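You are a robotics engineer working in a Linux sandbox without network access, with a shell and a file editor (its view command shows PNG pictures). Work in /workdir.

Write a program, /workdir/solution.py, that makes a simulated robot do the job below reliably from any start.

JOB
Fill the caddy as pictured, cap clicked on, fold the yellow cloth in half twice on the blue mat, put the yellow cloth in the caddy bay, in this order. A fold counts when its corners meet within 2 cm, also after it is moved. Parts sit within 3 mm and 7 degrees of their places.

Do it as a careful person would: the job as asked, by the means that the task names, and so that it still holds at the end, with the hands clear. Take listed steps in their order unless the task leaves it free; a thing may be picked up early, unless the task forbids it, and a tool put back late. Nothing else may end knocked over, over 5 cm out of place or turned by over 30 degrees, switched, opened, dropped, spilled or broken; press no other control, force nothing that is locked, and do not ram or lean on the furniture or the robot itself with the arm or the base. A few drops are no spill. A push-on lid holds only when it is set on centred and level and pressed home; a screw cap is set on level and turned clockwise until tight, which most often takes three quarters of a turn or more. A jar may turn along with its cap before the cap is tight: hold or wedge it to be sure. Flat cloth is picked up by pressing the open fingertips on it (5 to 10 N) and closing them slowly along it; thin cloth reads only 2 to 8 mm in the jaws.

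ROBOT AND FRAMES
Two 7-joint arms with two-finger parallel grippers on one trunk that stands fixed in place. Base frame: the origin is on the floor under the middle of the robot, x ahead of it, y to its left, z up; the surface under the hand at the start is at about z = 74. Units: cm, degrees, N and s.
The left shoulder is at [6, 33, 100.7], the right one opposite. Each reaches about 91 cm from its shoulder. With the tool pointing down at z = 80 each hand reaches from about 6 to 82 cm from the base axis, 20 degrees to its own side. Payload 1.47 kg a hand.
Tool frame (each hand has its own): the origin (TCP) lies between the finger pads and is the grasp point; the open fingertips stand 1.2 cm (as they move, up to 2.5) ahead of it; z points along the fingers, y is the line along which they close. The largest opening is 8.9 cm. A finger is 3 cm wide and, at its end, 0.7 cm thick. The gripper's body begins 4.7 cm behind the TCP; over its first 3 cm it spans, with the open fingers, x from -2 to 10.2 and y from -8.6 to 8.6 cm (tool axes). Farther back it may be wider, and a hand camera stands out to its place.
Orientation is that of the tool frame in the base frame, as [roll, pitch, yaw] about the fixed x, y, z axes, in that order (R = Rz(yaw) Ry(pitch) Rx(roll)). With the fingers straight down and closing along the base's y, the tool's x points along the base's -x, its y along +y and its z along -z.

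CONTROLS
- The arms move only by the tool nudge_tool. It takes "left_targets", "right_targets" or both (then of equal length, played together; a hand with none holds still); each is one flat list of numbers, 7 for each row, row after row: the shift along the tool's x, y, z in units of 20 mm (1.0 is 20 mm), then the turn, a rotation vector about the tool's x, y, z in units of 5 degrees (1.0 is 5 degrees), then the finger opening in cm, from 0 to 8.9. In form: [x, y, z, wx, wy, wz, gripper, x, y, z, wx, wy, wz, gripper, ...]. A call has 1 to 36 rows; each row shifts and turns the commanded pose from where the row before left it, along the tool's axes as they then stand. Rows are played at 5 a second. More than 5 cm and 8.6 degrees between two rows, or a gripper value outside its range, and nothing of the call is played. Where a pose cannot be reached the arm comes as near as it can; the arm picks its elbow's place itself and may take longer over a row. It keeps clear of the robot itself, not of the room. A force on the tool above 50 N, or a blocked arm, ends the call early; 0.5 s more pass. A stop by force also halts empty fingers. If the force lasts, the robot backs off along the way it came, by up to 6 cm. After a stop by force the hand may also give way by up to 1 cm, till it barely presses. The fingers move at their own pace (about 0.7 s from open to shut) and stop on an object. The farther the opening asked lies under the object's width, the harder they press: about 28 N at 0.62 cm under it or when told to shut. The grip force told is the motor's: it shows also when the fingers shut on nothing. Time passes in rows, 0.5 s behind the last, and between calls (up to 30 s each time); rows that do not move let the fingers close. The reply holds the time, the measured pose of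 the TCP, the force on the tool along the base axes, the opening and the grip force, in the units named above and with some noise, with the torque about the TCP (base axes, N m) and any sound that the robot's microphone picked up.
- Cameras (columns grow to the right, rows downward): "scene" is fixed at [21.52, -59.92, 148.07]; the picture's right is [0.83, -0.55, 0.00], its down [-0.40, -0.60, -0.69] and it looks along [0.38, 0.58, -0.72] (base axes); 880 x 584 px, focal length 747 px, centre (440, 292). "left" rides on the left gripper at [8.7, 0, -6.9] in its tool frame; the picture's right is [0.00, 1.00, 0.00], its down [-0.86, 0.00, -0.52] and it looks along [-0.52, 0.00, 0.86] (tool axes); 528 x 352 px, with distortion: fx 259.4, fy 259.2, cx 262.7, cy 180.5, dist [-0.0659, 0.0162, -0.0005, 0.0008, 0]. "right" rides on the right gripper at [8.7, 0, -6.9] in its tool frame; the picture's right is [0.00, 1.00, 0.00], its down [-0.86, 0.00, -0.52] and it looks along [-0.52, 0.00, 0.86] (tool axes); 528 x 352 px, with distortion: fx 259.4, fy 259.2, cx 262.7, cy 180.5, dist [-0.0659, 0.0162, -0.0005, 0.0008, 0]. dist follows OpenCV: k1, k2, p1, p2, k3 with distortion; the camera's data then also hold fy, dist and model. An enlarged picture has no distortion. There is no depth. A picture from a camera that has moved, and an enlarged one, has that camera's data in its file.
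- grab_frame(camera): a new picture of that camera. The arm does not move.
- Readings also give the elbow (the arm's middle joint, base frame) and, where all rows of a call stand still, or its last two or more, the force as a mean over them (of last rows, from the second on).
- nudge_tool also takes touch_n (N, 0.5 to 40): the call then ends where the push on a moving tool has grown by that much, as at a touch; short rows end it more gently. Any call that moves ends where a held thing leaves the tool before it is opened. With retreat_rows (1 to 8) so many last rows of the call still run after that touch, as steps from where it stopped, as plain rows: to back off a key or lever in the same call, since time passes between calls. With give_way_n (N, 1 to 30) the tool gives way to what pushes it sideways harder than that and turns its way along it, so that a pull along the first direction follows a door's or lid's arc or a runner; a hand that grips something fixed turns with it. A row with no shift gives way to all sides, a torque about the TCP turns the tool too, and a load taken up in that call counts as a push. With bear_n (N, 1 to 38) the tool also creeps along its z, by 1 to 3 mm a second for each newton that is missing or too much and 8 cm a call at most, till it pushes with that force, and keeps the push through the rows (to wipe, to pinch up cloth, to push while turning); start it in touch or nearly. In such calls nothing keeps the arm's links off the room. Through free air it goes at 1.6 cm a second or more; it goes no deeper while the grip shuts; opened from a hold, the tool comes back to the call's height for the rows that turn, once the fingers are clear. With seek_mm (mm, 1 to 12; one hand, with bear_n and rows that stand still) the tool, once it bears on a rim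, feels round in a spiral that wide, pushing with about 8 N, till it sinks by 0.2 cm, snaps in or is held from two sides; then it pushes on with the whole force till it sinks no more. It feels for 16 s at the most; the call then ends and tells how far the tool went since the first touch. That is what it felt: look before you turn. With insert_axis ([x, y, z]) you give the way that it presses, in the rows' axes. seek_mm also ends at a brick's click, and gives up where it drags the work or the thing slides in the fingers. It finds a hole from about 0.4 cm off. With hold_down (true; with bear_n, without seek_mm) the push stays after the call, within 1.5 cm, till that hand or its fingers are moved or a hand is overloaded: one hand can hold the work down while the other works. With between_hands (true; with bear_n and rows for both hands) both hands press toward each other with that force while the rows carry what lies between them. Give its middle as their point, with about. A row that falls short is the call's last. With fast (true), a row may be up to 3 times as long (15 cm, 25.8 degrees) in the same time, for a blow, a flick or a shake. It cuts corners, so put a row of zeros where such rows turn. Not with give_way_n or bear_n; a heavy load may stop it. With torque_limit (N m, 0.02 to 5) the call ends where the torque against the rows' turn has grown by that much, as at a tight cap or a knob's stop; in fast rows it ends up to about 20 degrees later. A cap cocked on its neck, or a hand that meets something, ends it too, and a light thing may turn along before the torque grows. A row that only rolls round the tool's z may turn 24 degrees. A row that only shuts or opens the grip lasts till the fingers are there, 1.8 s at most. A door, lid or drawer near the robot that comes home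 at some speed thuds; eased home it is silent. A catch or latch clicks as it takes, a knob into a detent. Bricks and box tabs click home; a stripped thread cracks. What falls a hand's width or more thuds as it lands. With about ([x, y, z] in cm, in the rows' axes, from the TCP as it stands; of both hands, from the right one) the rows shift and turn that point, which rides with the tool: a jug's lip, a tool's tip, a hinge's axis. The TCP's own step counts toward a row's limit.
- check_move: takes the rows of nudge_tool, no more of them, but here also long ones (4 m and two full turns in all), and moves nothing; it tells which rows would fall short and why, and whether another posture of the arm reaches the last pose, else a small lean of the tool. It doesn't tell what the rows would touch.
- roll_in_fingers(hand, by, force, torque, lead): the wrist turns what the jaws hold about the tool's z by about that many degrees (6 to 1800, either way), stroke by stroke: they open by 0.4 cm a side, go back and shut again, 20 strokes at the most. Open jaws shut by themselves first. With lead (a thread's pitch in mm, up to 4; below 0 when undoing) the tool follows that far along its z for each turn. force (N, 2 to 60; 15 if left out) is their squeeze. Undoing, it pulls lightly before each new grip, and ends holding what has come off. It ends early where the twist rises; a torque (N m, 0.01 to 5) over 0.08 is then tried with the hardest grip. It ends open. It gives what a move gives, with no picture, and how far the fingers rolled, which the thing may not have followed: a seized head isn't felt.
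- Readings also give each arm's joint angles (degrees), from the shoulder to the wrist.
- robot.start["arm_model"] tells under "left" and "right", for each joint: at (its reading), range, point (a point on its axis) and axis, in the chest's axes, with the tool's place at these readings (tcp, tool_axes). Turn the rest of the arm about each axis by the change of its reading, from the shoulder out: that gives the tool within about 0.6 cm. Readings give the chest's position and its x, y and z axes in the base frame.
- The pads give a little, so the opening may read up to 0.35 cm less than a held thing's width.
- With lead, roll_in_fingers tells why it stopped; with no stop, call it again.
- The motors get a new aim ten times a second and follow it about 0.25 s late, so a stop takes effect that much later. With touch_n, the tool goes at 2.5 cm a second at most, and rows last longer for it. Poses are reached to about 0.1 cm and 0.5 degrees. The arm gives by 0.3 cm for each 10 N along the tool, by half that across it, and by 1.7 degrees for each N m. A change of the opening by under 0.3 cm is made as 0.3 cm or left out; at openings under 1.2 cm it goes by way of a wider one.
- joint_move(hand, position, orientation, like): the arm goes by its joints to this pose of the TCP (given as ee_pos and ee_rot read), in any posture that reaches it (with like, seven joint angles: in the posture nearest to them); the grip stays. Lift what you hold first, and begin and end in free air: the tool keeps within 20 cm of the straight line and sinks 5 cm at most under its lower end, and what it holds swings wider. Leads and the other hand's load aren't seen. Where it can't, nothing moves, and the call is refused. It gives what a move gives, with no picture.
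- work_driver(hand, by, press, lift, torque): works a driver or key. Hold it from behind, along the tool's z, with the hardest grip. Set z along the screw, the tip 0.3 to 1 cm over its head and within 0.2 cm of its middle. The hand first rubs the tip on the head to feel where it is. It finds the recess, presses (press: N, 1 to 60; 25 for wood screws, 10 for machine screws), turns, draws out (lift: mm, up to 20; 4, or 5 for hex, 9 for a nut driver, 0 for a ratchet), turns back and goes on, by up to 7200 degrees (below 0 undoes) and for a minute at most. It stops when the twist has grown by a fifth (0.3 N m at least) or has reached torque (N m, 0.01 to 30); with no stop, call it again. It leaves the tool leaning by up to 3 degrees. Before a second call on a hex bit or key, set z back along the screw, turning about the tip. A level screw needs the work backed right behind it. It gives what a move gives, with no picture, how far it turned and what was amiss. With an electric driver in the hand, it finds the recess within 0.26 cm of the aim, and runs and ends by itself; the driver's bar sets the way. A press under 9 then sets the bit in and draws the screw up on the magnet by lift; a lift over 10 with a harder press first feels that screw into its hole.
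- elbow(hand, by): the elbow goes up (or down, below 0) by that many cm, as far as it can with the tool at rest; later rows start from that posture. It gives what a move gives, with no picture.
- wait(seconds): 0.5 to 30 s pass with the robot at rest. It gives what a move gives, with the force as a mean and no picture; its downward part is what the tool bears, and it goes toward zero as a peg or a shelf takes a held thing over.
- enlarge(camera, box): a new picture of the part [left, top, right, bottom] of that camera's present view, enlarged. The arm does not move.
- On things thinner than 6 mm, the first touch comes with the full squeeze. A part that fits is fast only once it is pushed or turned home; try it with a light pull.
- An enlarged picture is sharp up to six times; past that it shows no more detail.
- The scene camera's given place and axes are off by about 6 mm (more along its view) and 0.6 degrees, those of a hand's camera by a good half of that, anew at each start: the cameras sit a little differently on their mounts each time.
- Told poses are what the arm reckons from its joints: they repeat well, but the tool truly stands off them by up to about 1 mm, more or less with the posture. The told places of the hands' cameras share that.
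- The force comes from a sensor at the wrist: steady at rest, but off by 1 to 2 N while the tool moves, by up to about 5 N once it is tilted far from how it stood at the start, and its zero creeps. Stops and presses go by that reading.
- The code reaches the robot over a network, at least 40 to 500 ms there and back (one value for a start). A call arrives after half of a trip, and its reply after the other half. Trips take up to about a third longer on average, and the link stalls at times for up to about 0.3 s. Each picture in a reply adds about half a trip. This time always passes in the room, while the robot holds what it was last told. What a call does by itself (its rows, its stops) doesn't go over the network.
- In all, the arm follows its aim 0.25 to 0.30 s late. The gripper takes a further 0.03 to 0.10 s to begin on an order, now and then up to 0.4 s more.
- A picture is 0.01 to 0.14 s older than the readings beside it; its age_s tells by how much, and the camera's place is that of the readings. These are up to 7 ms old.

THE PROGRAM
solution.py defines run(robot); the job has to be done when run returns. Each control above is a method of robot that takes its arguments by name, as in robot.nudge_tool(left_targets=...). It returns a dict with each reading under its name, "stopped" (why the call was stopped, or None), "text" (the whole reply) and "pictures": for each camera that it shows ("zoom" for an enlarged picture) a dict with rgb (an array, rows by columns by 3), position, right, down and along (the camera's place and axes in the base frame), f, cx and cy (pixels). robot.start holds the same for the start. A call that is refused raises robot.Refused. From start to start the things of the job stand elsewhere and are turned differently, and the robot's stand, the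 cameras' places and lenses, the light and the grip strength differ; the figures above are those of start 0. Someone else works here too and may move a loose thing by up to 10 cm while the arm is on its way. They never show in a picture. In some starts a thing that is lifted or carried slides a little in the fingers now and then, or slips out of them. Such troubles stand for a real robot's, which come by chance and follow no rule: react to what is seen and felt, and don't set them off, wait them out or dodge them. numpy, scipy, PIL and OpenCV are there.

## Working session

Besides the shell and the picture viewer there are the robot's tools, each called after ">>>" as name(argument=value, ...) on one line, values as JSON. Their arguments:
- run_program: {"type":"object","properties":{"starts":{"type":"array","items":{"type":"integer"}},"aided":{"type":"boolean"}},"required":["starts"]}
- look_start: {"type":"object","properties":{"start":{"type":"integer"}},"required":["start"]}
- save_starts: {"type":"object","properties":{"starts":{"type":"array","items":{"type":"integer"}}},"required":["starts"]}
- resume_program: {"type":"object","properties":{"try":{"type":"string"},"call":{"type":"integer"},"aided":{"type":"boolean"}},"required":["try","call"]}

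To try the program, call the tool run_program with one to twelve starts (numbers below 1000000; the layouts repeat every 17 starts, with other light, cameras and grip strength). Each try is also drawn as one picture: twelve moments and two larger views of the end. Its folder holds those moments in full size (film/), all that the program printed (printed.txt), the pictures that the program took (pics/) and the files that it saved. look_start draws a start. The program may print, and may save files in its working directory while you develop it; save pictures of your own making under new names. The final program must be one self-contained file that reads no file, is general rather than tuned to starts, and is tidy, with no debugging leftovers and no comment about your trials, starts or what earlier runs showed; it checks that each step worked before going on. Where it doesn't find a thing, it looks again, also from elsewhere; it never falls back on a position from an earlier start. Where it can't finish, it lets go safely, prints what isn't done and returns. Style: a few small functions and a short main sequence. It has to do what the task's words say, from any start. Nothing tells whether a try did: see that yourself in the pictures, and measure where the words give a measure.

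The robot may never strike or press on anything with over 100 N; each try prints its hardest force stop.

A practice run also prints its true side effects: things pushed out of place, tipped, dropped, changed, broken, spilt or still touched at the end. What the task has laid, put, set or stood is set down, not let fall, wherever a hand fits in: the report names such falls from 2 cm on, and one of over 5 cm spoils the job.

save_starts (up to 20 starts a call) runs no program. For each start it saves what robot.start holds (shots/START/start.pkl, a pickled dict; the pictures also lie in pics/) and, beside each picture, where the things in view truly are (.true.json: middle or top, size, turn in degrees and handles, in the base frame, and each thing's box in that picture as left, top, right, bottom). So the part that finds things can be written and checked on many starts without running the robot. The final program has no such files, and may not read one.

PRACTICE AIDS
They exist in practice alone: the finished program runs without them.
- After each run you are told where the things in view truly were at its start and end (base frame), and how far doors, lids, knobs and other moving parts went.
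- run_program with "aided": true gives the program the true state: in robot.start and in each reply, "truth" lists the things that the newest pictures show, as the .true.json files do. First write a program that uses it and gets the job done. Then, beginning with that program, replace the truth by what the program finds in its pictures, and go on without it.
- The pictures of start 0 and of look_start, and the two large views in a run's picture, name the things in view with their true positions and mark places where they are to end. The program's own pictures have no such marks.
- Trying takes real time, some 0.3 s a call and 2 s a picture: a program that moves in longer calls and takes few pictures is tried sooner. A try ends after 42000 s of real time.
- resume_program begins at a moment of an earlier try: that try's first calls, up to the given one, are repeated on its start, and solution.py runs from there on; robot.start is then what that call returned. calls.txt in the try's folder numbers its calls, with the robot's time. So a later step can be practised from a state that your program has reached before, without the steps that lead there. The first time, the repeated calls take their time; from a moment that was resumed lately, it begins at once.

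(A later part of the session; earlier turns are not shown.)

```bash
cd /workdir; cat src/d_cloth.py
```

```text
# ---------------------------------------------------------------- spreading and folding the cloth

SIDE, LAYER, MAT_TOP = 29.5, 0.13, TABLE + 0.1
Pinch = namedtuple("Pinch", "spot yaw lean")
# A hard squeeze pushes inner layers out of the ridge, so several layers are held with the jaws a little open.
Ridge = namedtuple("Ridge", "opening press shut least")
ONE_LAYER, TWO_LAYERS, FOUR_LAYERS = Ridge(4, 7, 0, 0.13), Ridge(5.5, 15, 0.33, 0.4), Ridge(5.5, 20, 0.75, 0.82)


def see_cloth(bench, near, hand="right", z=MAT_TOP + 0.1, distance=46):
    """The cloth's outline, from a picture that has it in the middle; looks elsewhere if it isn't near."""
    arms = bench.arms
    arms.park("left" if hand == "right" else "right")
    for elsewhere in ((0, 18), (0, -8), (-5, -25), (5, 25)):
        shot = arms.look_at(hand, near, distance)
        cloth = Cloth(shot, near, z)
        print("  SEE", cloth.middle, "area %.0f w %.2f d %.2f full %.3f turn %.1f" % (cloth.area, cloth.width, cloth.depth, cloth.fullness, angle(cloth.ahead)), own(arms), arms.reply["time"], time.strftime("%H:%M"))
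        if cloth.area > 80 and length(cloth.middle - near) < 9:
            return cloth
        near = cloth.middle if cloth.area > 20 else bench.mat + elsewhere
    raise Stuck("the cloth was not found")


def work_place(bench):
    """The near right corner of the square in which the cloth is spread: in reach, and clear of the caddy."""
    near = max(bench.mat[0] - 18.5, 32)
    x, y, z = bench.obstacles().T
    beside = (x < near + 30) & (z > TABLE + 1) & (y < bench.mat[1]) & (x < bench.mat[0] + 18)
    room = np.where(x > near + 21, 2.5, np.where(z > TABLE + 5, 6.5, 3))
    return np.array([near, np.max(y + room, where=beside, initial=max(bench.mat[1] - 17.5, -8))])


def pinch_at(hand, spot, yaw, lean=UPRIGHT):
    """A pinch that is in reach; it leans only along its ridge, so that both fingertips bear alike."""
    return Pinch(spot, yaw, lean_to_reach(hand, at(spot, MAT_TOP + 5), heading(yaw), lean))


def press_on_cloth(arms, pinches, ridge, height=LAYER):
    """Sets the open fingertips of each hand on the cloth and presses; leaning ones bear with a corner."""
    ways = {}
    for hand, (spot, yaw, lean) in pinches.items():
        axes = tool_axes(yaw, lean)
        middle = spot + unit(lean) * min(length(lean) / 8, 1)
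        point = at(middle, MAT_TOP + height + 0.1 + 1.5 * abs(axes[2, 0])) - axes[:, 2] * fingertip(ridge.opening - 1)
        ways[hand] = [dict(p=point + (0, 0, 8), yaw=yaw, lean=lean, grip=ridge.opening),
                      dict(p=point + (0, 0, 0.9)), dict(p=point)]
    arms.move(ways)
    arms.move({hand: [{}] * 4 for hand in pinches}, bear_n=ridge.press)


def check_hold(arms, hands, ridge):
    if min(arms.width(hand) for hand in hands) < ridge.least:
        raise Upset("the cloth is not in the fingers")


def pinch_up(arms, pinches, ridge, height=LAYER):
    """Pinches a ridge of cloth with each hand and lifts it a little."""
    press_on_cloth(arms, pinches, ridge, height)
    arms.move({hand: [dict(grip=ridge.shut)] for hand in pinches})
    print("  pinched", W(arms, pinches), [arms.state(hand)[3:6] for hand in pinches], own(arms))
    arms.move({hand: [dict(z=arms.position(hand)[2] + 1.5), {}] for hand in pinches}, step=1)
    print("  freed", W(arms, pinches))
    check_hold(arms, pinches, ridge)


def release(arms, shift):
    arms.move({hand: [dict(grip=2), dict(p=arms.position(hand) + at(shift, 1), grip=4), arms.above(hand, TABLE + 10)]
               for hand in HANDS}, step=3)


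def carry_between(arms, middle, span, stops, yaws=(90, 90), **options):
    """Takes both hands, span apart in y, through stops (x from the middle, height)."""
    ways = {}
    for hand, side, yaw in zip(HANDS, (0.5, -0.5), yaws):
        points = [at(middle + (x, side * span), TABLE + z) for x, z in stops]
        ways[hand] = [dict(p=point, yaw=yaw, lean=lean_to_reach(hand, point, AHEAD)) for point in points]
    arms.move(ways, **options)
    check_hold(arms, HANDS, ONE_LAYER)


def lift_both(arms, height):
    arms.move({hand: [arms.above(hand, arms.position(hand)[2] + height)] for hand in HANDS}, step=2.5)


def drag_corner(bench, cloth):
    """Slides the heap's nearest free corner over the mat, which draws an edge out of the heap."""
    spot, along = cloth.grip_at(cloth.corner(-135), 1)
    spot = spot - along * PARAM.get("dragshift", 0.6)
    print("DRAG", spot, angle(along), work_place(bench))
    press_on_cloth(bench.arms, {"left": pinch_at("left", spot, angle(along))}, ONE_LAYER)
    bench.arms.go("left", dict(xy=work_place(bench) + (4, 3.5), yaw=25, lean=UPRIGHT), step=2.5, bear_n=6)
    bench.arms.rise("left")


def corner_pinch(hand, cloth, corner, way, toward_left):
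    """A pinch along the edge that leaves this corner, or, if that is out of reach, along the corner's other edge."""
    spot, along = cloth.grip_at(corner, way)
    pinch = pinch_at(hand, spot, angle(along * toward_left))
    spot, along = cloth.grip_at(corner, -way)
    other = pinch_at(hand, spot, pinch.yaw - 90 + (angle(along) - pinch.yaw) % 180 - 90)
    return (other, 0) if length(pinch.lean) > max(length(other.lean), 12) else (pinch, 90)


def spread(bench, cloth, facing_degrees):
    """Lifts the cloth by the edge that faces this way, pulls that taut and lays it out away from the robot."""
    arms, middle = bench.arms, work_place(bench) + (0, SIDE / 2)
    right, left = sorted(((cloth.corner(facing_degrees - way * 45), way) for way in (1, -1)), key=lambda end: cloth.ring[end[0], 1])
    pinches, yaws = zip(corner_pinch("left", cloth, *left, -1), corner_pinch("right", cloth, *right, 1))
    span = length(pinches[0].spot - pinches[1].spot)
    print("SPREAD", facing_degrees, pinches, yaws, span)
    pinch_up(arms, dict(zip(HANDS, pinches)), ONE_LAYER)
    lift_both(arms, 5)
    carry_between(arms, middle, min(span, 25), [(3, 31)], yaws, step=3.5)
    carry_between(arms, middle, SIDE, [(3, 31)], yaws, step=0.4, touch_n=1.5)
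    span = arms.position("left")[1] - arms.position("right")[1] - 0.8
    print("  taut", span, own(arms))
    carry_between(arms, middle, min(span, SIDE - 2), [(-3, 28.5), (20, 13), (24.5, 3.8)], yaws, step=2.5)
    release(arms, AHEAD)


def fold_once(bench, cloth):
    """Pinches up the middles of both side edges, so that the halves hang together, and lays them down."""
    arms, pinches = bench.arms, {}
    for hand, way in zip(HANDS, (-1, 1)):
        corner = cloth.corner(angle(cloth.ahead) - way * 135)
        forward = unit(cloth.walk(corner, way * SIDE / 2) - cloth.walk(corner, way * 1))
        spot = cloth.ring[corner] + forward * (SIDE / 2 - 0.15) + way * across(forward) * 1.5
        pinches[hand] = pinch_at(hand, spot, angle(across(forward)))
    print("FOLD1", pinches)
    pinch_up(arms, pinches, ONE_LAYER)
    middle, span = work_place(bench) + (2.5, SIDE / 2), length(arms.position("left") - arms.position("right")) + 0.6
    lift_both(arms, 12.5)
    carry_between(arms, middle, span, [(19.5, 17)], step=2.5)
    carry_between(arms, middle, span, [(18.5, 15.7), (6, 8.5), (0.5, 3.4)], step=2)
    release(arms, -0.8 * AHEAD)


def fold_again(bench, cloth):
    """The same across the strip: the hands stand back to back on its long edges and lay it down to the left."""
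    arms, ahead, half = bench.arms, cloth.ahead, cloth.depth / 2 - 1
    ridge = PARAM.get("two", TWO_LAYERS)
    far = pinch_at("left", cloth.middle + ahead * half, angle(ahead), -9 * ahead)
    near = Pinch(cloth.middle - ahead * half, angle(ahead) + 180, far.lean + 21 * ahead)
    print("FOLD2", far, near)
    arms.go("right", dict(p=at(near.spot - ahead * 8 - LEFT * 10, CARRY), yaw=near.yaw, lean=near.lean))
    pinch_up(arms, {"left": far, "right": near}, ridge, 2 * LAYER)
    span = length(arms.position("left") - arms.position("right")) + 0.2
    x, y = work_place(bench)
    start = np.array([x + 8.5, max(y, 0)])
    leans = {"left": far.lean @ ahead * AHEAD, "right": near.lean @ ahead * AHEAD}

    def waypoints(hand, side, stops):
        points = [at(start + (side * span / 2, y), TABLE + z) for y, z in stops]
        return [dict(p=point, yaw=90 - 90 * side, lean=lean_to_reach(hand, point, LEFT, leans[hand])) for point in points]

    for stops in ([(cloth.middle[1] - start[1], 15.5), (-0.5, 16)], [(0.5, 14.9), (12, 8.2), (17, 3.6)]):
        arms.move({"left": waypoints("left", 1, stops), "right": waypoints("right", -1, stops)}, step=2)
        print("  carried", W(arms), own(arms))
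        if PARAM.get("zoom") and stops[0][1] > 15: arms.robot.grab_frame(camera="scene")
    release(arms, 0.8 * LEFT)


SCOOP_DEPTH = 4.8


def scoop(arms, hand, edge, inward, yaw, layers):
    """Takes all layers by their edge: one fingertip pins them, the other slides along the mat and buckles them up."""
    thickness, force = layers * LAYER, 15

    def waypoint(opening, z):
        gap = max(opening, 0.8)
        lean = inward * (np.degrees(np.arctan(thickness / (max(opening, 1.4) + 0.7))) + 0.3)
        axes = tool_axes(angle(inward), lean)
        point = at(edge + inward * SCOOP_DEPTH, MAT_TOP + thickness + z) - axes @ (gap / 2, 0, fingertip(gap))
        return dict(p=point, yaw=yaw, lean=lean, grip=opening)

    wide = SCOOP_DEPTH + 1
    arms.go(hand, waypoint(wide, 12), waypoint(wide, 1), waypoint(wide, -0.1))
    arms.go(hand, {}, {}, {}, {}, bear_n=force)
    z = arms.state(hand)[2] - waypoint(wide, 0)["p"][2]
    arms.go(hand, *[waypoint(opening, z) for opening in (*np.arange(wide - 0.5, 1.2, -0.5), 0.75)], {}, {})
    print("  scooped", W(arms, [hand]), z, own(arms))
    arms.go(hand, dict(z=MAT_TOP + 4), {}, step=1)
    print("  freed", W(arms, [hand]), own(arms))


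def lay_in_bay(bench, cloth):
    """Takes the twice folded cloth by its open right edge and draws it down into the bay."""
    arms, left = bench.arms, across(cloth.ahead)
    setback, ridge = PARAM.get("setback", 5.5), PARAM.get("four", FOUR_LAYERS)
    edge = cloth.edge_at(-left, setback)
    print("BAY", edge)
    if PARAM.get("scoop"):
        scoop(arms, "right", edge, left, angle(cloth.ahead), 4)
        body = SIDE / 2 - SCOOP_DEPTH
    else:
        pinch_up(arms, {"right": pinch_at("right", edge + left * (1.4 + ridge.opening / 2), angle(cloth.ahead))}, ridge._replace(least=0.4), 4 * LAYER)
        body = SIDE / 2 - 1.4 - ridge.opening
    zoom(arms, "right")
    held = arms.position("right")
    arms.go("right", *[dict(p=point, lean=lean_to_reach("right", point))
                       for point in (held + at(left * 1.5, 4), held + at(left * 5, 9), held + at(left * 3, 21))], step=2.5)
    print("  hanging", W(arms, ["right"]), own(arms))
    bay = on_caddy([0, BAY, FLOOR], bench.caddy)
    outward = angle(bay - SHOULDER["right"])
    yaw = min((wrap(bench.caddy[2] + turn) for turn in (270, 0)), key=lambda yaw: abs(wrap(yaw - outward)))
    yaw = outward + wrap(yaw - outward)
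    forward = heading(yaw - 90)

    def waypoint(along, z, **more):
        point = bay + at(forward * along + heading(yaw) * (SIDE / 4 - setback), z + 2.5)
        return dict(p=point, yaw=yaw, lean=lean_to_reach("right", point), **more)

    arms.go("right", waypoint(-6.5, body + 14), waypoint(-6.5, body + 3), step=3)
    print("  over", W(arms, ["right"]), own(arms)); arms.robot.grab_frame(camera="scene")
    arms.go("right", waypoint(-7.3, body + 0.5), waypoint(0.75 * body - 7.3, 0.6 * body), waypoint(body - 6.4, 1.0), step=2)
    print("  laid", arms.position("right"), arms.state("right")[3:6], own(arms))
    if PARAM.get("scoop"):
        arms.go("right", dict(grip=2), dict(grip=3.5), {}, dict(z=CARRY), step=2.5)
    else:
        arms.go("right", {}, {}, {}, bear_n=8)
        here = arms.state("right")[:2]
        arms.go("right", *[dict(xy=here + forward * (opening - 1) * 0.4, grip=opening) for opening in np.arange(2, ridge.opening + 1.1, 0.5)], {}, bear_n=8)
        print("  opened", W(arms, ["right"]), own(arms))
        arms.rise("right")


def let_cloth_go(arms):
    """After a mishap: lowers what the hands still hold and opens them."""
    for hand in HANDS:
        if 0.1 < arms.width(hand) < 1.5 and arms.position(hand)[2] > TABLE + 8:
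            arms.move({hand: [dict(p=at(arms.position(hand)[:2] + (8, 0), TABLE + 6))] for hand in HANDS if arms.width(hand) < 1.5}, step=2.5)
            break
    arms.move({hand: [dict(z=arms.position(hand)[2] + 0.5), dict(grip=4), arms.above(hand, TABLE + 12)] for hand in HANDS}, step=3)


def is_flat(cloth):
    return cloth.is_rectangle((28.6, 30.4), (25.3, 30.4), 0.96)


def is_strip(cloth):
    return cloth.is_rectangle((28.8, 30.8), (14.1, 15.2), 0.955)


def fold_cloth(bench):
    """Spreads the cloth on the mat and folds it twice, going by what each look shows."""
    cloth = see_cloth(bench, bench.mat + (0, 25), "left")
    drag_corner(bench, cloth)
    facing, folds, near = -60, 0, work_place(bench) + (11, SIDE / 2)
    for _ in range(PARAM.get("rounds", 7)):
        cloth = see_cloth(bench, near)
        try:
            if folds == 1 and is_strip(cloth):
                fold_again(bench, cloth)
                return see_cloth(bench, np.array([near[0] - 2, max(near[1] - SIDE / 2, 0) + 11]), distance=34, z=MAT_TOP + 0.4)
            elif is_flat(cloth):
                fold_once(bench, cloth)
                folds, facing = 1, 0
            else:
                spread(bench, cloth, facing)
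                folds, facing = 0, 180
        except Upset as upset:
            print("UPSET", upset)
            let_cloth_go(bench.arms)
    raise Stuck("the cloth is not folded")
```

```bash
cd /workdir; cat src/b_find.py; cat src/c_fill.py
```

```text
# ---------------------------------------------------------------- finding the caddy, the mat and the parts

# bands: (bottom, top, radius, top face in sight, has the part's colour); socket: place in the row of rings
Part = namedtuple("Part", "name radius height hold colour bands socket ring")
POT = Part("putty pot", 2.35, 4.2, 4.9, (130, 35, 0.2), [(3.2, 4.2, 2.35, True, True)], 6.59, 2.54)
SWAB = Part("swab tube", 1.3, 8.0, 6.3, (26, 9, 0.45),
            [(7.0, 8.0, 1.3, True, True), (3.0, 5.9, 1.2, False, True)], 1.28, 1.48)
BRUSH = Part("dust brush", 1.05, 8.8, 5.6, (5, 14, 0.38),
             [(0.15, 5.2, 0.85, False, True), (6.2, 8.2, 1.05, True, False)], -2.615, 1.13)
SPRAY = Part("screen spray", 1.7, 10.6, 6.8, (198, 12, 0.25),
             [(0.15, 2.7, 1.67, False, True), (7.3, 7.8, 1.67, True, True)], -7.12, 1.94)
CAP = Part("spray cap", 1.3, 2.8, 3.3, (223, 12, 0.2), [(0.1, 2.7, 1.3, True, True)], -7.12, None)
Sighting = namedtuple("Sighting", "score foot")
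SURE, LIKELY = 1.08, 0.92
SOCKETED = (POT, SWAB, BRUSH, SPRAY)
SOCKET_ROW, DIVIDER, BAY = 9.59, 6.13, -3.5
RIM = np.array([9.65, 13.14])
FLOOR, RING_TOP, RIM_TOP = TABLE + 0.4, TABLE + 2.36, TABLE + 2.6
MAT_HALF = np.array([19.0, 20.5])
MAT_BLUE = (215, 14, 0.35)


def caddy_lines():
    """Points on the bright top edges of the caddy (rings, rim, divider) and the level normals there."""
    points, normals = [], []
    for part in SOCKETED:
        for normal in heading(np.arange(0, 360, 20 / part.ring)):
            points.append(at((part.socket, SOCKET_ROW) + normal * part.ring, RING_TOP))
            normals.append(normal)
    for y in (RIM[1], DIVIDER, -RIM[1]):
        for x in np.arange(-8.5, 8.6, 0.5):
            points.append((x, y, RIM_TOP))
            normals.append(LEFT)
    for x in (RIM[0], -RIM[0]):
        for y in np.arange(-12, 12.1, 0.5):
            points.append((x, y, RIM_TOP))
            normals.append(AHEAD)
    return np.array(points), np.c_[normals, np.zeros(len(normals))]


CADDY_POINTS, CADDY_NORMALS = caddy_lines()


def on_caddy(points, pose):
    """Caddy points in the base frame; pose is x, y, yaw and two slopes, for it may rest on the mat's edge."""
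    points = np.array(points, float)
    points[..., 2] += (points[..., :2] @ pose[3:] + abs(pose[3:]) @ RIM) / 100
    return placed(points, pose)


def match_caddy(shots, near, half, yaws):
    """The caddy's rough pose: where its edges best cover the pictures' thin bright lines."""
    step, size = 0.2, 85
    plan = grid(near, half + size * step, step, RIM_TOP)
    greys = [np.log(shot.colour(plan).min(-1) + 20) for shot in shots]
    lines = sum(np.minimum(cv2.morphologyEx(grey, cv2.MORPH_TOPHAT, np.ones((5, 5), np.uint8)), 0.2) for grey in greys)
    lines = cv2.GaussianBlur(lines, (0, 0), 1) - cv2.GaussianBlur(lines, (0, 0), 4)
    best = (-np.inf, None)
    for yaw in yaws:
        cells = np.rint(placed(CADDY_POINTS, np.array([0, 0, yaw]))[:, :2] / step).astype(int) + size
        stencil = np.zeros((2 * size + 1,) * 2, np.float32)
        stencil[tuple(cells.T)] = 1
        _, score, _, (j, i) = cv2.minMaxLoc(cv2.matchTemplate(lines, stencil, cv2.TM_CCORR))
        best = max(best, (score, (*plan[i + size, j + size, :2], yaw, 0, 0)))
    return np.array(best[1])


def trace_caddy(shot, pose, span):
    """Which of the caddy's edge points have a bright line within span of them, and its pixels."""
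    offsets = np.arange(-span - 0.16, span + 0.17, 0.02)
    normals = placed(CADDY_NORMALS, np.array([0, 0, pose[2]]))
    probes = on_caddy(CADDY_POINTS, pose)[:, None] + normals[:, None] * offsets[:, None]
    grey = shot.colour(probes).min(-1)
    slope = np.gradient(np.log(grey + 20), axis=1) / 0.02
    rise, fall = slope[:, :-16], -slope[:, 16:]
    best = (np.minimum(rise, fall) + 0.3 * (rise + fall)).argmax(1)
    rows = np.arange(len(best))
    seen = (np.minimum(rise, fall)[rows, best] > 0.25) & (grey.min(1) > 0) & (grey[rows, best + 8] > 70)
    return seen, shot.pixel(probes[rows, best + 8])[seen]


def edge_errors(shot, pose, seen, pixels):
    """How far (cm) the traced pixels lie beside the caddy's edges."""
    points = on_caddy(CADDY_POINTS[seen], pose)
    normals = placed(CADDY_NORMALS[seen], np.array([0, 0, pose[2]]))
    here = shot.pixel(points)
    square = across(shot.pixel(points + 0.1 * np.cross(normals, [0, 0, 1])) - here)
    scale = ((shot.pixel(points + 0.1 * normals) - here) * square).sum(1)
    return 0.1 * ((pixels - here) * square).sum(1) / np.where(scale == 0, 1, scale)


def fit_caddy(shots, pose, mount=None):
    """Refines the pose and, if given, the camera's mount; also tells the share of edge points that agree."""
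    def errors(values):
        if mount is not None:
            for shot in shots:
                shot.remount(values[5:])
        return np.concatenate([(values[3:5] - pose[3:]) * stiffness, values[5:] * 0.2]
                              + [edge_errors(shot, values[:5], *trace) for shot, trace in zip(shots, traces)])

    stiffness = 1 if mount is None else 0.1
    values, traces = np.r_[pose, [] if mount is None else mount], []
    for span in (0.9, 0.6, 0.3, 0.2):
        traces = [trace_caddy(shot, values[:5], span) for shot in shots]
        if sum(seen.sum() for seen, _ in traces) < 30:
            return values, 0
        values = least_squares(errors, values, loss="cauchy", f_scale=span / 5).x
    return values, (abs(errors(values)) < 0.08).sum() / len(CADDY_POINTS) / len(shots)


def follow_caddy(shot, last):
    """The caddy's pose in this picture, given where it stood last, or None."""
    rough = match_caddy([shot], last, 13, last[2] + np.arange(-42, 43, 3.0))
    pose, share = fit_caddy([shot], np.r_[rough[:3], last[3:]])
    return pose if share > 0.25 else None


def socket_of(part, caddy):
    return on_caddy([part.socket, SOCKET_ROW, FLOOR], caddy)


def find_mat(shots):
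    """The middle of the mat, which lies square to the robot, or None."""
    step = 0.25
    plan = grid((60, 10), 50, step, TABLE + 0.1)
    blue = np.zeros(plan.shape[:2], bool)
    for shot in shots:
        blue |= has_colour(shot.colour(plan), *MAT_BLUE)
    size = np.rint(2 * MAT_HALF / step).astype(int)
    stencil = np.pad(np.ones(size, np.float32), 6, constant_values=-1)
    _, score, _, (j, i) = cv2.minMaxLoc(cv2.matchTemplate(blue.astype(np.float32), stencil, cv2.TM_CCORR))
    return plan[i + 6, j + 6, :2] + MAT_HALF - step / 2 if score > 0.5 * size.prod() else None


def outline_of(part, margin, hidden):
    """Points just inside and outside the part's edges and points in its colour; x is toward the camera."""
    inside, outside, coloured = [], [], []
    for bottom, top, radius, lid, tinted in part.bands:
        bottom = max(bottom, hidden)
        near = heading(np.linspace(-70, 70, 9))
        edges = [(n, bottom) for n in near] + [(-n if lid else n, top) for n in near]
        edges += [(side * LEFT, z) for side in (1, -1) for z in np.arange(bottom + 0.25, top, 0.5)]
        inside += [at(n * (radius - margin), z) for n, z in edges]
        outside += [at(n * (radius + margin), z) for n, z in edges]
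        if tinted:
            coloured += [at(n * radius * 0.9, z) for n in near[1::2] for z in np.linspace(bottom, top, 5)[1:-1]]
            coloured += [at(n * radius * 0.8, top) for n in heading(np.arange(-120, 121, 30)) if lid]
    return np.array(inside), np.array(outside), np.array(coloured)


def facing(shot, feet, points):
    """The model points for a part at each of these feet, turned toward the camera."""
    toward = unit(shot.eye[:2] - feet[:, :2])[:, None]
    level = points[:, :1] * toward + points[:, 1:2] * across(toward)
    return feet[:, None] + np.concatenate([level, np.broadcast_to(points[:, 2:], (*level.shape[:2], 1))], -1)


def find_part(shot, part, feet, hidden=0):
    """At which of these places the part most likely stands upright, its lowest cm hidden."""
    def edge_steps(feet, margin):
        inside, outside, _ = (shot.colour(facing(shot, feet, points)) for points in outline_of(part, margin, hidden))
        return length(np.log(inside + 20) - np.log(outside + 20))

    feet = feet.reshape(-1, 3)
    share = has_colour(shot.colour(facing(shot, feet, outline_of(part, 0, hidden)[2])), *part.colour).mean(1)
    feet, share = feet[share > 0.4], share[share > 0.4]
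    if not len(feet):
        return Sighting(0, None)
    score = np.minimum(edge_steps(feet, 0.25) / 0.4, 1).mean(1) + 0.3 * share
    foot = feet[score.argmax()]
    for half, step, margin in ((0.4, 0.08, 0.12), (0.12, 0.02, 0.06)):
        feet = grid(foot, half, step, foot[2]).reshape(-1, 3)
        foot = feet[np.sqrt(edge_steps(feet, margin)).mean(1).argmax()]
    return Sighting(score.max(), foot)


# ---------------------------------------------------------------- finding the cloth

class Cloth:
    """The cloth's outline, anticlockwise seen from above, as a picture shows it at height z."""

    STEP = 0.1

    def __init__(self, shot, near, z):
        plan = grid(near, 36, self.STEP, z)
        red, green, blue = np.moveaxis(shot.colour(plan), -1, 0)
        yellow = ((np.minimum(red, green) - blue) / (red + 15) > 0.4).astype(np.uint8)
        rings, _ = cv2.findContours(yellow, cv2.RETR_EXTERNAL, cv2.CHAIN_APPROX_NONE)
        ring = max(rings, key=cv2.contourArea, default=np.zeros((1, 1, 2), np.int32))
        self.area = cv2.contourArea(ring) * self.STEP ** 2
        ring = gaussian_filter1d(plan[ring[:, 0, 1], ring[:, 0, 0], :2], 1.5, axis=0, mode="wrap")
        way = np.cumsum(length(ring - np.roll(ring, 1, 0))) + 1e-6
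        even = np.arange(0, way[-1], self.STEP)
        self.ring = np.stack([np.interp(even, way, values, period=way[-1]) for values in ring.T], -1)
        self.middle, sides, turn = cv2.minAreaRect(self.ring.astype(np.float32))
        self.middle = np.array(self.middle)
        self.ahead = heading((turn + 45) % 90 - 45)
        self.depth, self.width = np.ptp(self.ring @ self.ahead), np.ptp(self.ring @ across(self.ahead))
        self.fullness = self.area / max(np.prod(sides), 1)

    def walk(self, index, distance):
        """The point that far along the outline."""
        return self.ring[(index + round(distance / self.STEP)) % len(self.ring)]

    def corner(self, degrees):
        """The index of the sharp corner that lies farthest in this direction."""
        index = np.arange(len(self.ring))
        bluntness = angle((self.walk(index, -2.5) - self.ring).T) - angle((self.walk(index, 2.5) - self.ring).T)
        bluntness %= 360
        sharp = (bluntness == minimum_filter1d(bluntness, 25, mode="wrap")) & (bluntness < 128)
        return (self.ring @ heading(degrees) + 100 * sharp).argmax()

    def grip_at(self, index, way):
        """Where to pinch the edge that leaves this corner (way 1: anticlockwise), and the edge's direction."""
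        tip = self.ring[index]
        along, side = (unit(self.walk(index, sign * 3.5) - self.walk(index, sign * 0.4)) for sign in (way, -way))
        inward = way * across(along)
        skew = np.clip(side @ along / max(side @ inward, 0.1), -0.2, 0.5)
        return tip + inward * 2.35 + along * (PARAM.get("along", 1.0) + 2.35 * skew), along

    def edge_at(self, outward, setback):
        """The outline's point in this direction that lies so far in front of the far edge."""
        forward = self.ring @ self.ahead
        band = self.ring[(abs(forward.max() - setback - forward) < 1.5) & ((self.ring - self.middle) @ outward > 0)]
        return band.mean(0)

    def is_rectangle(self, width, depth, fullness):
        """Whether width and depth lie in these ranges and the outline fills so much of its box."""
        return width[0] < self.width < width[1] and depth[0] < self.depth < depth[1] and self.fullness > fullness


# ---------------------------------------------------------------- filling the caddy

Grasp = namedtuple("Grasp", "yaw lean")


class Bench:
    """What is known of the things on the table."""

    VIEWS = ((-3, -24, 0), (6, -30, 25), (-7, -28, -50), (-5, -12, 60), (8, -12, 0), (-6, -42, 20))

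    def __init__(self, arms):
        self.arms, self.loose, self.seated = arms, {}, []
        shots = [Shot(arms.robot.start["pictures"][hand], np.zeros(6)) for hand in HANDS]
        for hand in HANDS:
            arms.unwind(hand, PARK[hand], 0)
        self.mat = self._find_mat(shots)
        self.caddy = self._find_caddy()

    def _find_mat(self, shots):
        for xy in ((58, 15), (45, 15), (68, 10)):
            if find_mat(shots) is None:
                shots.append(self.arms.look_at("left", np.array(xy)))
        self.arms.park("left")
        if find_mat(shots) is None:
            raise Stuck("the mat was not found")
        return find_mat(shots)

    def _view(self, x, y, yaw):
        return self.arms.look_at("right", np.array([self.mat[0] + x, y]), yaw=yaw)

    def _find_caddy(self):
        """Finds the caddy, the parts around it and, from three sides of it, how the right camera truly sits."""
        for views in (self.VIEWS[:3], self.VIEWS[3:], self.VIEWS):
            wide = [self._view(*view) for view in views]
            rough = match_caddy(wide, (self.mat[0], -20), 28, np.arange(-180, 180, 3.0))
            middle = on_caddy([0, 4, RIM_TOP], rough)[:2]
            near = [self.arms.look_at("right", middle, 32, yaw) for yaw in (-70, 15, 100)]
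            rough = match_caddy(near, rough, 12, rough[2] + np.arange(-30, 31, 2.0))
            values, share = fit_caddy(wide + near, rough, np.zeros(6))
            print("CAL", values, share)
            if share > 0.55:
                self.arms.mount["right"] = values[5:]
                feet = self.table_top(rough, 42)
                for part in (*SOCKETED, CAP):
                    self.note(part, [find_part(shot, part, feet) for shot in wide + near])
                return values[:5]
        raise Stuck("the caddy was not found")

    def note(self, part, sightings):
        """Keeps the best of these sightings as the part's place; False if none is good enough."""
        score, foot = max(sightings, key=lambda sighting: sighting.score)
        print("  note", part.name, np.array([s.score for s in sightings]), foot, truth(self.arms, part.name))
        if score > LIKELY:
            self.loose[part.name] = foot
        return score > LIKELY

    def follow(self, shot):
        """Keeps up with the caddy, which someone may have moved; False if the picture doesn't show it."""
        caddy = follow_caddy(shot, self.caddy)
        self.caddy = self.caddy if caddy is None else caddy
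        return caddy is not None

    def table_top(self, near, half):
        """Places near this one where a loose part may stand."""
        feet = grid(near, half, 0.3, TABLE).reshape(-1, 3)
        on_mat = (abs(feet[:, :2] - self.mat) < MAT_HALF).all(1)
        feet[on_mat, 2] += 0.1
        leaflet = (feet[:, 0] > self.mat[0] + 19) & (feet[:, 1] > self.mat[1] - 23)
        return feet[(feet[:, 0] > self.mat[0] - 21.5) & ~leaflet]

    def survey(self, wanted):
        """Looks over the table from one place after another till the wanted part is surely seen."""
        sightings = []
        for view in self.VIEWS:
            shot = self._view(*view)
            self.follow(shot)
            feet = self.table_top(self.caddy, 42)
            found = {part.name: find_part(shot, part, feet) for part in (*SOCKETED, CAP) if part not in self.seated}
            self.loose.update({name: foot for name, (score, foot) in found.items() if score > SURE})
            sightings.append(found[wanted.name])
            if sightings[-1].score > SURE:
                break
        if not self.note(wanted, sightings):
            raise Stuck(f"the {wanted.name} was not found")

    def obstacles(self, but=None):
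        """Points on what stands about, carried on downward, since the hand comes from above."""
        feet = [(part, socket_of(part, self.caddy)) for part in self.seated if part is not CAP]
        feet += [(part, self.loose[part.name]) for part in (*SOCKETED, CAP) if part.name in self.loose]
        tops = [foot + at(n * part.radius, part.height) for part, foot in feet if part is not but
                for n in heading(np.arange(0, 360, 30))]
        tops += list(on_caddy(CADDY_POINTS[CADDY_POINTS[:, 2] == RIM_TOP], self.caddy))
        tops += [at(self.mat + (20 + 0.35 * z, y), TABLE + z) for y in range(-24, 25, 2) for z in range(2, 27, 2)]
        return np.concatenate([np.array(tops) - (0, 0, drop) for drop in (0, 1.5, 3, 4.5, 6)])


def clearance(points, position, grasp, opening):
    """The least distance from the hand to the points."""
    local = (points - position) @ tool_axes(*grasp)
    local[:, 1] = abs(local[:, 1])
    pad, tip = opening / 2, fingertip(opening)
    boxes = np.array([[(-1.5, pad, tip - 1.5), (1.5, pad + 0.8, tip)],
                      [(-1.5, pad, tip - 3.8), (1.5, pad + 1.5, tip - 1.5)],
                      [(-1.9, 0, -4.7), (1.9, pad + 3.6, tip - 3.8)],
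                      [(-2.2, 0, -9), (10.5, max(pad + 4.2, 6.5), -4.7)],
                      [(-7, 0, -30), (11, 7, -9)]])
    return min(length(np.maximum(np.maximum(low - local, local - high), 0)).min() for low, high in boxes)


def roomiest_grasp(points, position, tilt, opening):
    """The grasp with this tilt that is in reach and has the most room, with a score for it."""
    outward = angle(position - SHOULDER["right"])
    best = (-np.inf, None)
    for turn in range(-130, 131, 10):
        grasp = Grasp(outward + turn, heading(outward + turn) * tilt)
        wrist = position - WRIST_BACK * tool_axes(*grasp)[:, 2] - SHOULDER["right"]
        if reaches("right", at(position, CARRY), grasp.lean) and length(wrist[:2]) > 20:
            room = min(clearance(points, position, grasp, opening), 1.5)
            best = max(best, (room - abs(turn - 30) / 500 - tilt / 100, grasp), key=lambda pair: pair[0])
    return best


def plan_grasps(bench, part):
    """How to hold the part where it stands and where it goes; the tilt is the same, so it stays upright."""
    points = bench.obstacles(but=part)
    start, goal = bench.loose[part.name] + (0, 0, part.hold), seat_of(part, bench.caddy) + (0, 0, part.hold)
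    beside = bench.obstacles(but=SPRAY if part is CAP else part)
    beside = beside[length(beside[:, :2] - start[:2]) > part.radius + 0.1]
    plans = [(roomiest_grasp(points, start, tilt, 2 * part.radius + 1.8),
              roomiest_grasp(beside, goal, tilt, 2 * part.radius + 0.7)) for tilt in range(0, 36, 5)]
    pick, place = max(plans, key=lambda plan: min(plan[0][0], plan[1][0]))
    print("PLAN", part.name, pick, place)
    if pick[1] is None or place[1] is None:
        raise Stuck(f"the {part.name} is out of reach")
    return pick[1], place[1]


def seat_of(part, caddy):
    """Where the part's foot belongs."""
    return socket_of(part, caddy) + (0, 0, 8.3 if part is CAP else 0)


def pick_part(bench, part, grasp):
    """Takes the part and lifts it; returns the TCP's height over its foot, or None if it is not in the hand."""
    arms, foot = bench.arms, bench.loose[part.name]
    hover = part.height + 4.3
    arms.go("right", dict(p=at(foot, CARRY), **grasp._asdict(), grip=2 * part.radius + 1.8))
    arms.go("right", dict(p=foot + (0, 0, max(hover, 9))))
    score, foot = find_part(arms.look("right"), part, bench.table_top(foot, 2.4))
    print("PICK", part.name, round(score, 2), foot, truth(arms, part.name))
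    if score > LIKELY - 0.1:
        arms.go("right", dict(xy=foot[:2]), dict(z=foot[2] + hover - 1))
        if arms.go("right", dict(p=foot + (0, 0, part.hold)), step=1.5, touch_n=4):
            arms.go("right", dict(p=foot + (0, 0, part.hold)), dict(grip=2 * part.radius - 1))
            hold = arms.position("right")[2] - foot[2]
            print("  held", arms.width("right"), arms.position("right") - foot, arms.force("right"))
            if holds(arms, part) and arms.go("right", dict(z=CARRY), step=3) and holds(arms, part):
                bench.loose[part.name] = foot
                return hold
    print("  pick failed", arms.reply["stopped"])
    let_go(arms, part, 1.8)
    return None


def holds(arms, part):
    return abs(arms.width("right") - 2 * part.radius + 0.2) < 0.45


def let_go(arms, part, room):
    arms.go("right", dict(z=arms.position("right")[2] + 0.05), dict(grip=2 * part.radius + room), {}, dict(z=CARRY), step=3)


def lower_into_seat(bench, part, grasp, hold):
    """Brings the held part over its seat and down; True if it went in."""
    arms = bench.arms
    for _ in range(3):
        seat = seat_of(part, bench.caddy)
        arms.rise("right")
        arms.go("right", dict(p=at(seat, CARRY), **grasp._asdict()), step=3.5)
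        seen = bench.follow(arms.look("right"))
        print("OVER", seen, bench.caddy, truth(arms, "white caddy"), truth(arms, part.name), arms.position("right"))
        if not holds(arms, part):
            return False
        if not seen or length(seat_of(part, bench.caddy) - seat) > 1:
            continue
        goal = seat_of(part, bench.caddy) + (0, 0, hold)
        arms.go("right", dict(xy=goal[:2]), dict(p=goal + (0, 0, 3.6)), step=3)
        arms.go("right", dict(p=goal - (0, 0, 0.6)), step=0.6, touch_n=6)
        print("  down", arms.position("right") - goal, arms.force("right"), arms.reply["stopped"] is not None)
        if arms.position("right")[2] > goal[2] + 1.2 and holds(arms, part):
            down = [float(v) for v in -tool_axes(*grasp)[2]]
            arms.go("right", {}, {}, bear_n=8, seek_mm=5, insert_axis=down)
            print("  seek", arms.position("right") - goal, arms.reply["text"][-300:])
        if arms.position("right")[2] < goal[2] + 1.2 and holds(arms, part):
            return True
    return False


def put_back(bench, part, grasp, hold):
    arms, foot = bench.arms, bench.loose[part.name]
    arms.rise("right")
    arms.go("right", dict(p=at(foot, CARRY), **grasp._asdict()), dict(z=foot[2] + hold + 3), step=3)
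    arms.go("right", dict(z=foot[2] + hold - 0.5), step=0.6, touch_n=3)
    let_go(arms, part, 1.8)


def push_till_click(arms, force):
    for _ in range(2):
        arms.go("right", dict(z=arms.position("right")[2] - 0.4 - 0.03 * force), step=0.25, touch_n=force)
        print("  press", arms.position("right"), arms.force("right"), "snap" in arms.reply["text"])
        if "snap" in arms.reply["text"] or "click" in arms.reply["text"]:
            return True
        if arms.force("right")[2] > 0.8 * force:
            break
    return False


def click_cap(bench, grasp):
    """Pushes the cap home, in the grip or else with the shut fingertips on its top; True if it clicked."""
    arms = bench.arms
    clicked = "snap" in arms.reply["text"] or push_till_click(arms, 14)
    let_go(arms, CAP, 0.7)
    if not clicked:
        axes = tool_axes(*grasp)
        lowest = axes[:, 2] * fingertip(0) - axes[:, 0] * 1.3 * (length(grasp.lean) > 0)
        top = seat_of(CAP, bench.caddy) + (0, 0, CAP.height) - lowest
        arms.go("right", dict(xy=top[:2], grip=0.6), dict(z=top[2] + 2))
        arms.go("right", dict(z=top[2] - 0.5), step=0.6, touch_n=4)
        clicked = "snap" in arms.reply["text"] or push_till_click(arms, 40)
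        arms.rise("right")
    return clicked


def is_seated(bench, part):
    """Whether a slanting look from one side or another shows the part upright in its seat."""
    outward = angle(seat_of(part, bench.caddy) - SHOULDER["right"])
    for turn in (20, -40, 80):
        beside = seat_of(part, bench.caddy)[:2] + heading(outward + turn - 90) * 9 - heading(outward + turn) * 2
        shot = bench.arms.look_at("right", beside, 36, outward + turn)
        bench.follow(shot)
        seat = seat_of(part, bench.caddy)
        score, foot = find_part(shot, part, grid(seat, 0.9, 0.3, seat[2]), hidden=0 if part is CAP else 2.2)
        print("SEATED", part.name, round(score, 2), None if foot is None else foot - seat, seat, truth(bench.arms, part.name), bench.arms.reply["time"])
        if score > LIKELY - 0.1 and length(foot - seat) < 0.6:
            return True
    return False


def put_in_caddy(bench, part):
    arms = bench.arms
    for _ in range(5):
        bench.survey(part)
        pick, place = plan_grasps(bench, part)
        hold = pick_part(bench, part, pick)
        if hold is None:
            continue
        if not lower_into_seat(bench, part, place, hold) and holds(arms, part):
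            put_back(bench, part, pick, hold)
            continue
        if part is CAP and holds(arms, part) and not click_cap(bench, place):
            raise Stuck("the cap did not click on")
        let_go(arms, part, 0.7)
        if is_seated(bench, part):
            del bench.loose[part.name]
            bench.seated.append(part)
            return
    raise Stuck(f"the {part.name} is not in its place")
```

```bash
cd /workdir; for f in dev/dbg.py dev/x0.py dev/v.py dev/m3.py dev/m1.py dev/x2.py dev/x.sh dev/mock.py dev/seq.py; do echo "=== $f"; cat $f; done
```

```text
=== dev/dbg.py

import builtins, time
np.set_printoptions(precision=2, suppress=True, linewidth=250, legacy='1.25')
def print(*a,**k):
    with open('log.txt','a') as f: builtins.print(*a,file=f,**k)
_TRUTH={}
def _spy(robot):
    class R:
        start=robot.start; Refused=robot.Refused
        def __getattr__(s,n):
            def f(**k):
                r=getattr(robot,n)(**k)
                for t in r.get('truth') or []: _TRUTH[t['name']]=t
                if r.get('stopped') and 'as much as was asked' not in r['stopped']: print('   !!',r['time'],r['stopped'][:110])
                for l in r.get('text','').split('\n'):
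                    if l.startswith('heard') or 'out of reach' in l or 'short' in l: print('   !!',r.get('time'),l[:150])
                return r
            return f
    for t in robot.start.get('truth') or []: _TRUTH[t['name']]=t
    return R()
def truth(arms,name):
    for n,t in _TRUTH.items():
        if name in n: return [t.get('centre') or t.get('top'),t.get('yaw'),t.get('tilt')]
def own(arms):
    t=_TRUTH.get('yellow cloth')
    if not t: return ''
    c=np.array(t['own_corners']); d=c[:,None]-c
    return '|'+' '.join('%.1f,%.1f,%.1f'%(p[0],p[1],p[2]-74) for p in c)+'| gap %.1f/%.1f'%(length(d[...,:2]).max(),length(d).max())
PARAM={}
=== dev/x0.py
def C(): return np.array(_TRUTH['yellow cloth']['own_corners'])
def W(arms,hands=HANDS): return ' '.join('%s w%.2f f%.0f Fz%.0f'%(h[0],arms.width(h),arms.reply[h+'_finger_force'],arms.force(h)[2]) for h in hands)
def strip():
    "left end, right end of the free edge; unit left; unit ahead"
    c=C()[:,:2]; o=np.argsort(c[:,1]); r,l=c[o[:2]].mean(0),c[o[2:]].mean(0); e=unit(l-r); return l,r,e,-across(e)
def tipat(q,z,yaw,lean,w=3):
    axes=tool_axes(yaw,lean); return at(q,z+1.5*abs(axes[2,0]))-axes[:,2]*fingertip(w)
def stamp(arms,s=''): print('##',s,'sim',arms.reply['time'],time.strftime('%H:%M:%S'))
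def zoom(arms,h,box=(174,190,354,310)): arms.robot.enlarge(camera=h,box=list(box))
=== dev/v.py
VAR={k:dict(zoom=1,rounds=6) for k in range(17)}
for k in (0,3,5,7,11,14): VAR[k]['scoop']=1
for k in (2,5,9,14): VAR[k]['setback']=7
for k in (1,10): VAR[k]['four']=Ridge(6.5,28,0.75,0.82)
=== dev/m3.py
MATS={(55,13,56,-10):0,(50,8,52,-12):1,(60,8,72,-27):2,(45,13,48,-19):3,(60,8,64,-29):4,(60,18,65,-13):5,(60,8,67,-20):6,(55,13,58,-24):7,(70,3,74,-17):8,(50,13,54,-9):9,(55,18,60,-13):10,(70,3,75,-28):11,(60,8,63,-15):12,(60,8,66,-17):13,(70,13,75,-18):14,(60,13,66,-15):15,(60,18,67,-6):16}
def layout(bench): return MATS[min(MATS,key=lambda k:length(np.array(k)-np.r_[bench.mat,bench.caddy[:2]]))]
def run(robot):
    arms=Arms(_spy(robot)); stamp(arms); bench=Bench(arms); k=layout(bench); PARAM.update(VAR.get(k,{})); print('LAYOUT',k,PARAM); bench.loose={}
    try:
        c=fold_cloth(bench)
        if not c.is_rectangle((13,18),(14,17.5),0.8): return
        lay_in_bay(bench,c)
    except (Upset,Stuck) as e: print('END',e); let_cloth_go(arms)
    see_cloth(bench,on_caddy([0,BAY,FLOOR],bench.caddy)[:2],distance=34,z=FLOOR+0.4)
=== dev/m1.py
def run(robot):
    arms=Arms(_spy(robot)); bench=Bench(arms); print('MAT',bench.mat,truth(arms,'blue mat'),truth(arms,'white caddy'))
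    for part in (*SOCKETED,CAP): put_in_caddy(bench,part)
    arms.look_at('right',bench.caddy[:2],26,0)
=== dev/x2.py
def run(robot):
    arms=Arms(robot)
    for hand in HANDS: arms.unwind(hand,PARK[hand],0)
    for y in (0,6,12,18):
        for yaw in (90,-90):
            out=[]
            arms.unwind('right',np.array([36,y-5,95.]),yaw)
            for xe in (23.7,28.7):
                for tilt in (20,25,30,35,40):
                    axes=tool_axes(yaw,AHEAD*tilt); u=axes[:,1]*np.sign(axes[0,1])
                    def wp(x,z,o): return dict(p=np.array([xe+x,y,TABLE+z])+u*o/2-axes[:,2]*fingertip(o),yaw=yaw,lean=AHEAD*tilt,grip=o)
                    path=arms._path({'right':[wp(-4.3,6,8),wp(-4.3,-2.3,8),wp(0,0.7,0.5)]},4.5)['right']
                    r=robot.check_move(right_targets=arms._rows('right',path))
                    t=r['text']; out.append('%.0f/%d:%s'%(xe,tilt,'ok' if 'short' not in t else 'X'))
                    if tilt in (30,) and xe<25: print('   ',t[:330].replace('\n',' '))
            print(y,yaw,out)
    arms.unwind('right',np.array([36,6,95.]),90); arms.look_at('left',np.array([20,10.]),40,yaw=90); robot.grab_frame(camera='scene')
=== dev/x.sh
#!/bin/bash
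cd /workdir; cat src/[a-y]_*.py dev/dbg.py dev/x0.py "${@/#/dev/}" > solution.py; python3 -m py_compile solution.py
=== dev/mock.py
import sys,pickle,glob,re,os; sys.path.insert(0,'/workdir/dev'); import numpy as np
from scipy.spatial.transform import Rotation as R
from vis import loadpic
class Mock:
    "integrates rows; gives back the saved pictures of a run, in order"
    class Refused(Exception): pass
    def __init__(s,run,k,held=0.9):
        s.start=pickle.load(open(f'/workdir/shots/{k}/start.pkl','rb')); s.r={a:b for a,b in s.start.items() if a!='pictures'}; s.held=held
        s.pics=[f[:-4] for f in sorted(glob.glob(f'/workdir/runs/{run}_start{k}/pics/*.png')) if '/000_' not in f and ('left' in f or 'right' in f)]; s.t=0; s.n=0
    def out(s,**k): s.n+=1; return {**s.r,'stopped':None,'text':'','time':round(s.t,1),**k}
    def nudge_tool(s,**k):
        for h in ('left','right'):
            if not k.get(h+"_targets"): continue
            rows=k[h+"_targets"]
            rows=np.reshape(rows,(-1,7)); assert len(rows)<=36
            p=np.array(s.r[h+'_ee_pos'],float); M=R.from_euler('xyz',s.r[h+'_ee_rot'],degrees=True)
            for w in rows:
                assert np.linalg.norm(w[:3])*2<=5 and np.linalg.norm(w[3:6])*5<=8.6 and 0<=w[6]<=8.9,w
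                p=p+M.apply(w[:3]*2); M=M*R.from_rotvec(w[3:6]*5,degrees=True)
                d=np.linalg.norm(p-24*M.as_matrix()[:,2]-(6,33 if h=='left' else -33,100.7))
                if d>69.5: print('   REACH',h,p.round(1),round(d,1))
            sh=33 if h=='left' else -33; j=list(s.r[h+'_joint angles']); old=R.from_euler('xyz',s.r[h+'_ee_rot'],degrees=True); sg=1 if h=='left' else -1
            j[6]+=sg*(-rows[:,5].sum()*5-np.degrees(np.arctan2(p[1]-sh,p[0]-6)-np.arctan2(s.r[h+'_ee_pos'][1]-sh,s.r[h+'_ee_pos'][0]-6)))
            if abs(j[6])>170: print('   WRIST',h,j[6])
            s.r[h+'_joint angles']=j; s.r[h+'_ee_pos']=p; s.r[h+'_ee_rot']=M.as_euler('xyz',degrees=True); s.r[h+'_gripper_width']=max(rows[-1,6],s.held)
        s.t+=len(rows)*0.2+0.9
        return s.out()
    def joint_move(s,hand,position,orientation,like):
        s.r[hand+'_ee_pos']=position; s.r[hand+'_ee_rot']=orientation; s.r[hand+'_joint angles']=like; return s.out()
    def grab_frame(s,camera):
        if camera=='scene': return s.out()
        return s.out(pictures={camera:loadpic(s.pics.pop(0) if len(s.pics)>1 else s.pics[0])})
    def __getattr__(s,n): return lambda **k: s.out()
if __name__=='__main__':
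    os.chdir('/workdir/tmp'); src=open('/workdir/solution.py').read().replace("with open('log.txt','a') as f: builtins.print(*a,file=f,**k)","builtins.print(*a,**k)")
    g={}; exec(compile(src,'/workdir/solution.py','exec'),g); g['run'](Mock(sys.argv[1],int(sys.argv[2])))
=== dev/seq.py
import sys,glob,re; sys.path.insert(0,'/workdir'); sys.path.insert(0,'/workdir/dev')
from vis import *
from montage import montage
# usage: seq.py run starts first cols px [half] : top views of the cloth pictures (first<0: from the end)
run=sys.argv[1]; cols=int(sys.argv[4]); first=int(sys.argv[3]); px=int(sys.argv[5]); half=float(sys.argv[6]) if len(sys.argv)>6 else 19; ims=[];lab=[]
for s in sys.argv[2].split(','):
    d=f'/workdir/runs/{run}_start{s}'; fs=[f for f in sorted(glob.glob(d+'/pics/*.png')) if '/000_' not in f and f.endswith(('left.png','right.png'))]
    log=open(d+'/log.txt').read(); see=re.findall(r'SEE \[\s*(\S+)\s+(\S+?)\s*\]',log)
    ids=re.findall(r'SEE .* #(\d+)',log)
    row=list(zip([fs[int(i)] for i in ids] if ids else fs[len(fs)-len(see):],see))[first:][:cols]
    for f,c in row: ims.append(topview(loadpic(f[:-4]),np.array(c,float),half,74.2,px/half/2)[:px,:px,::-1].copy()); lab.append(s+':'+f.split('/')[-1][:3])
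    for _ in range(cols-len(row)): ims.append(ims[-1]*0); lab.append('')
montage(ims,int(sys.argv[7]) if len(sys.argv)>7 else cols,'/workdir/tmp/m.png',1,lab)
```

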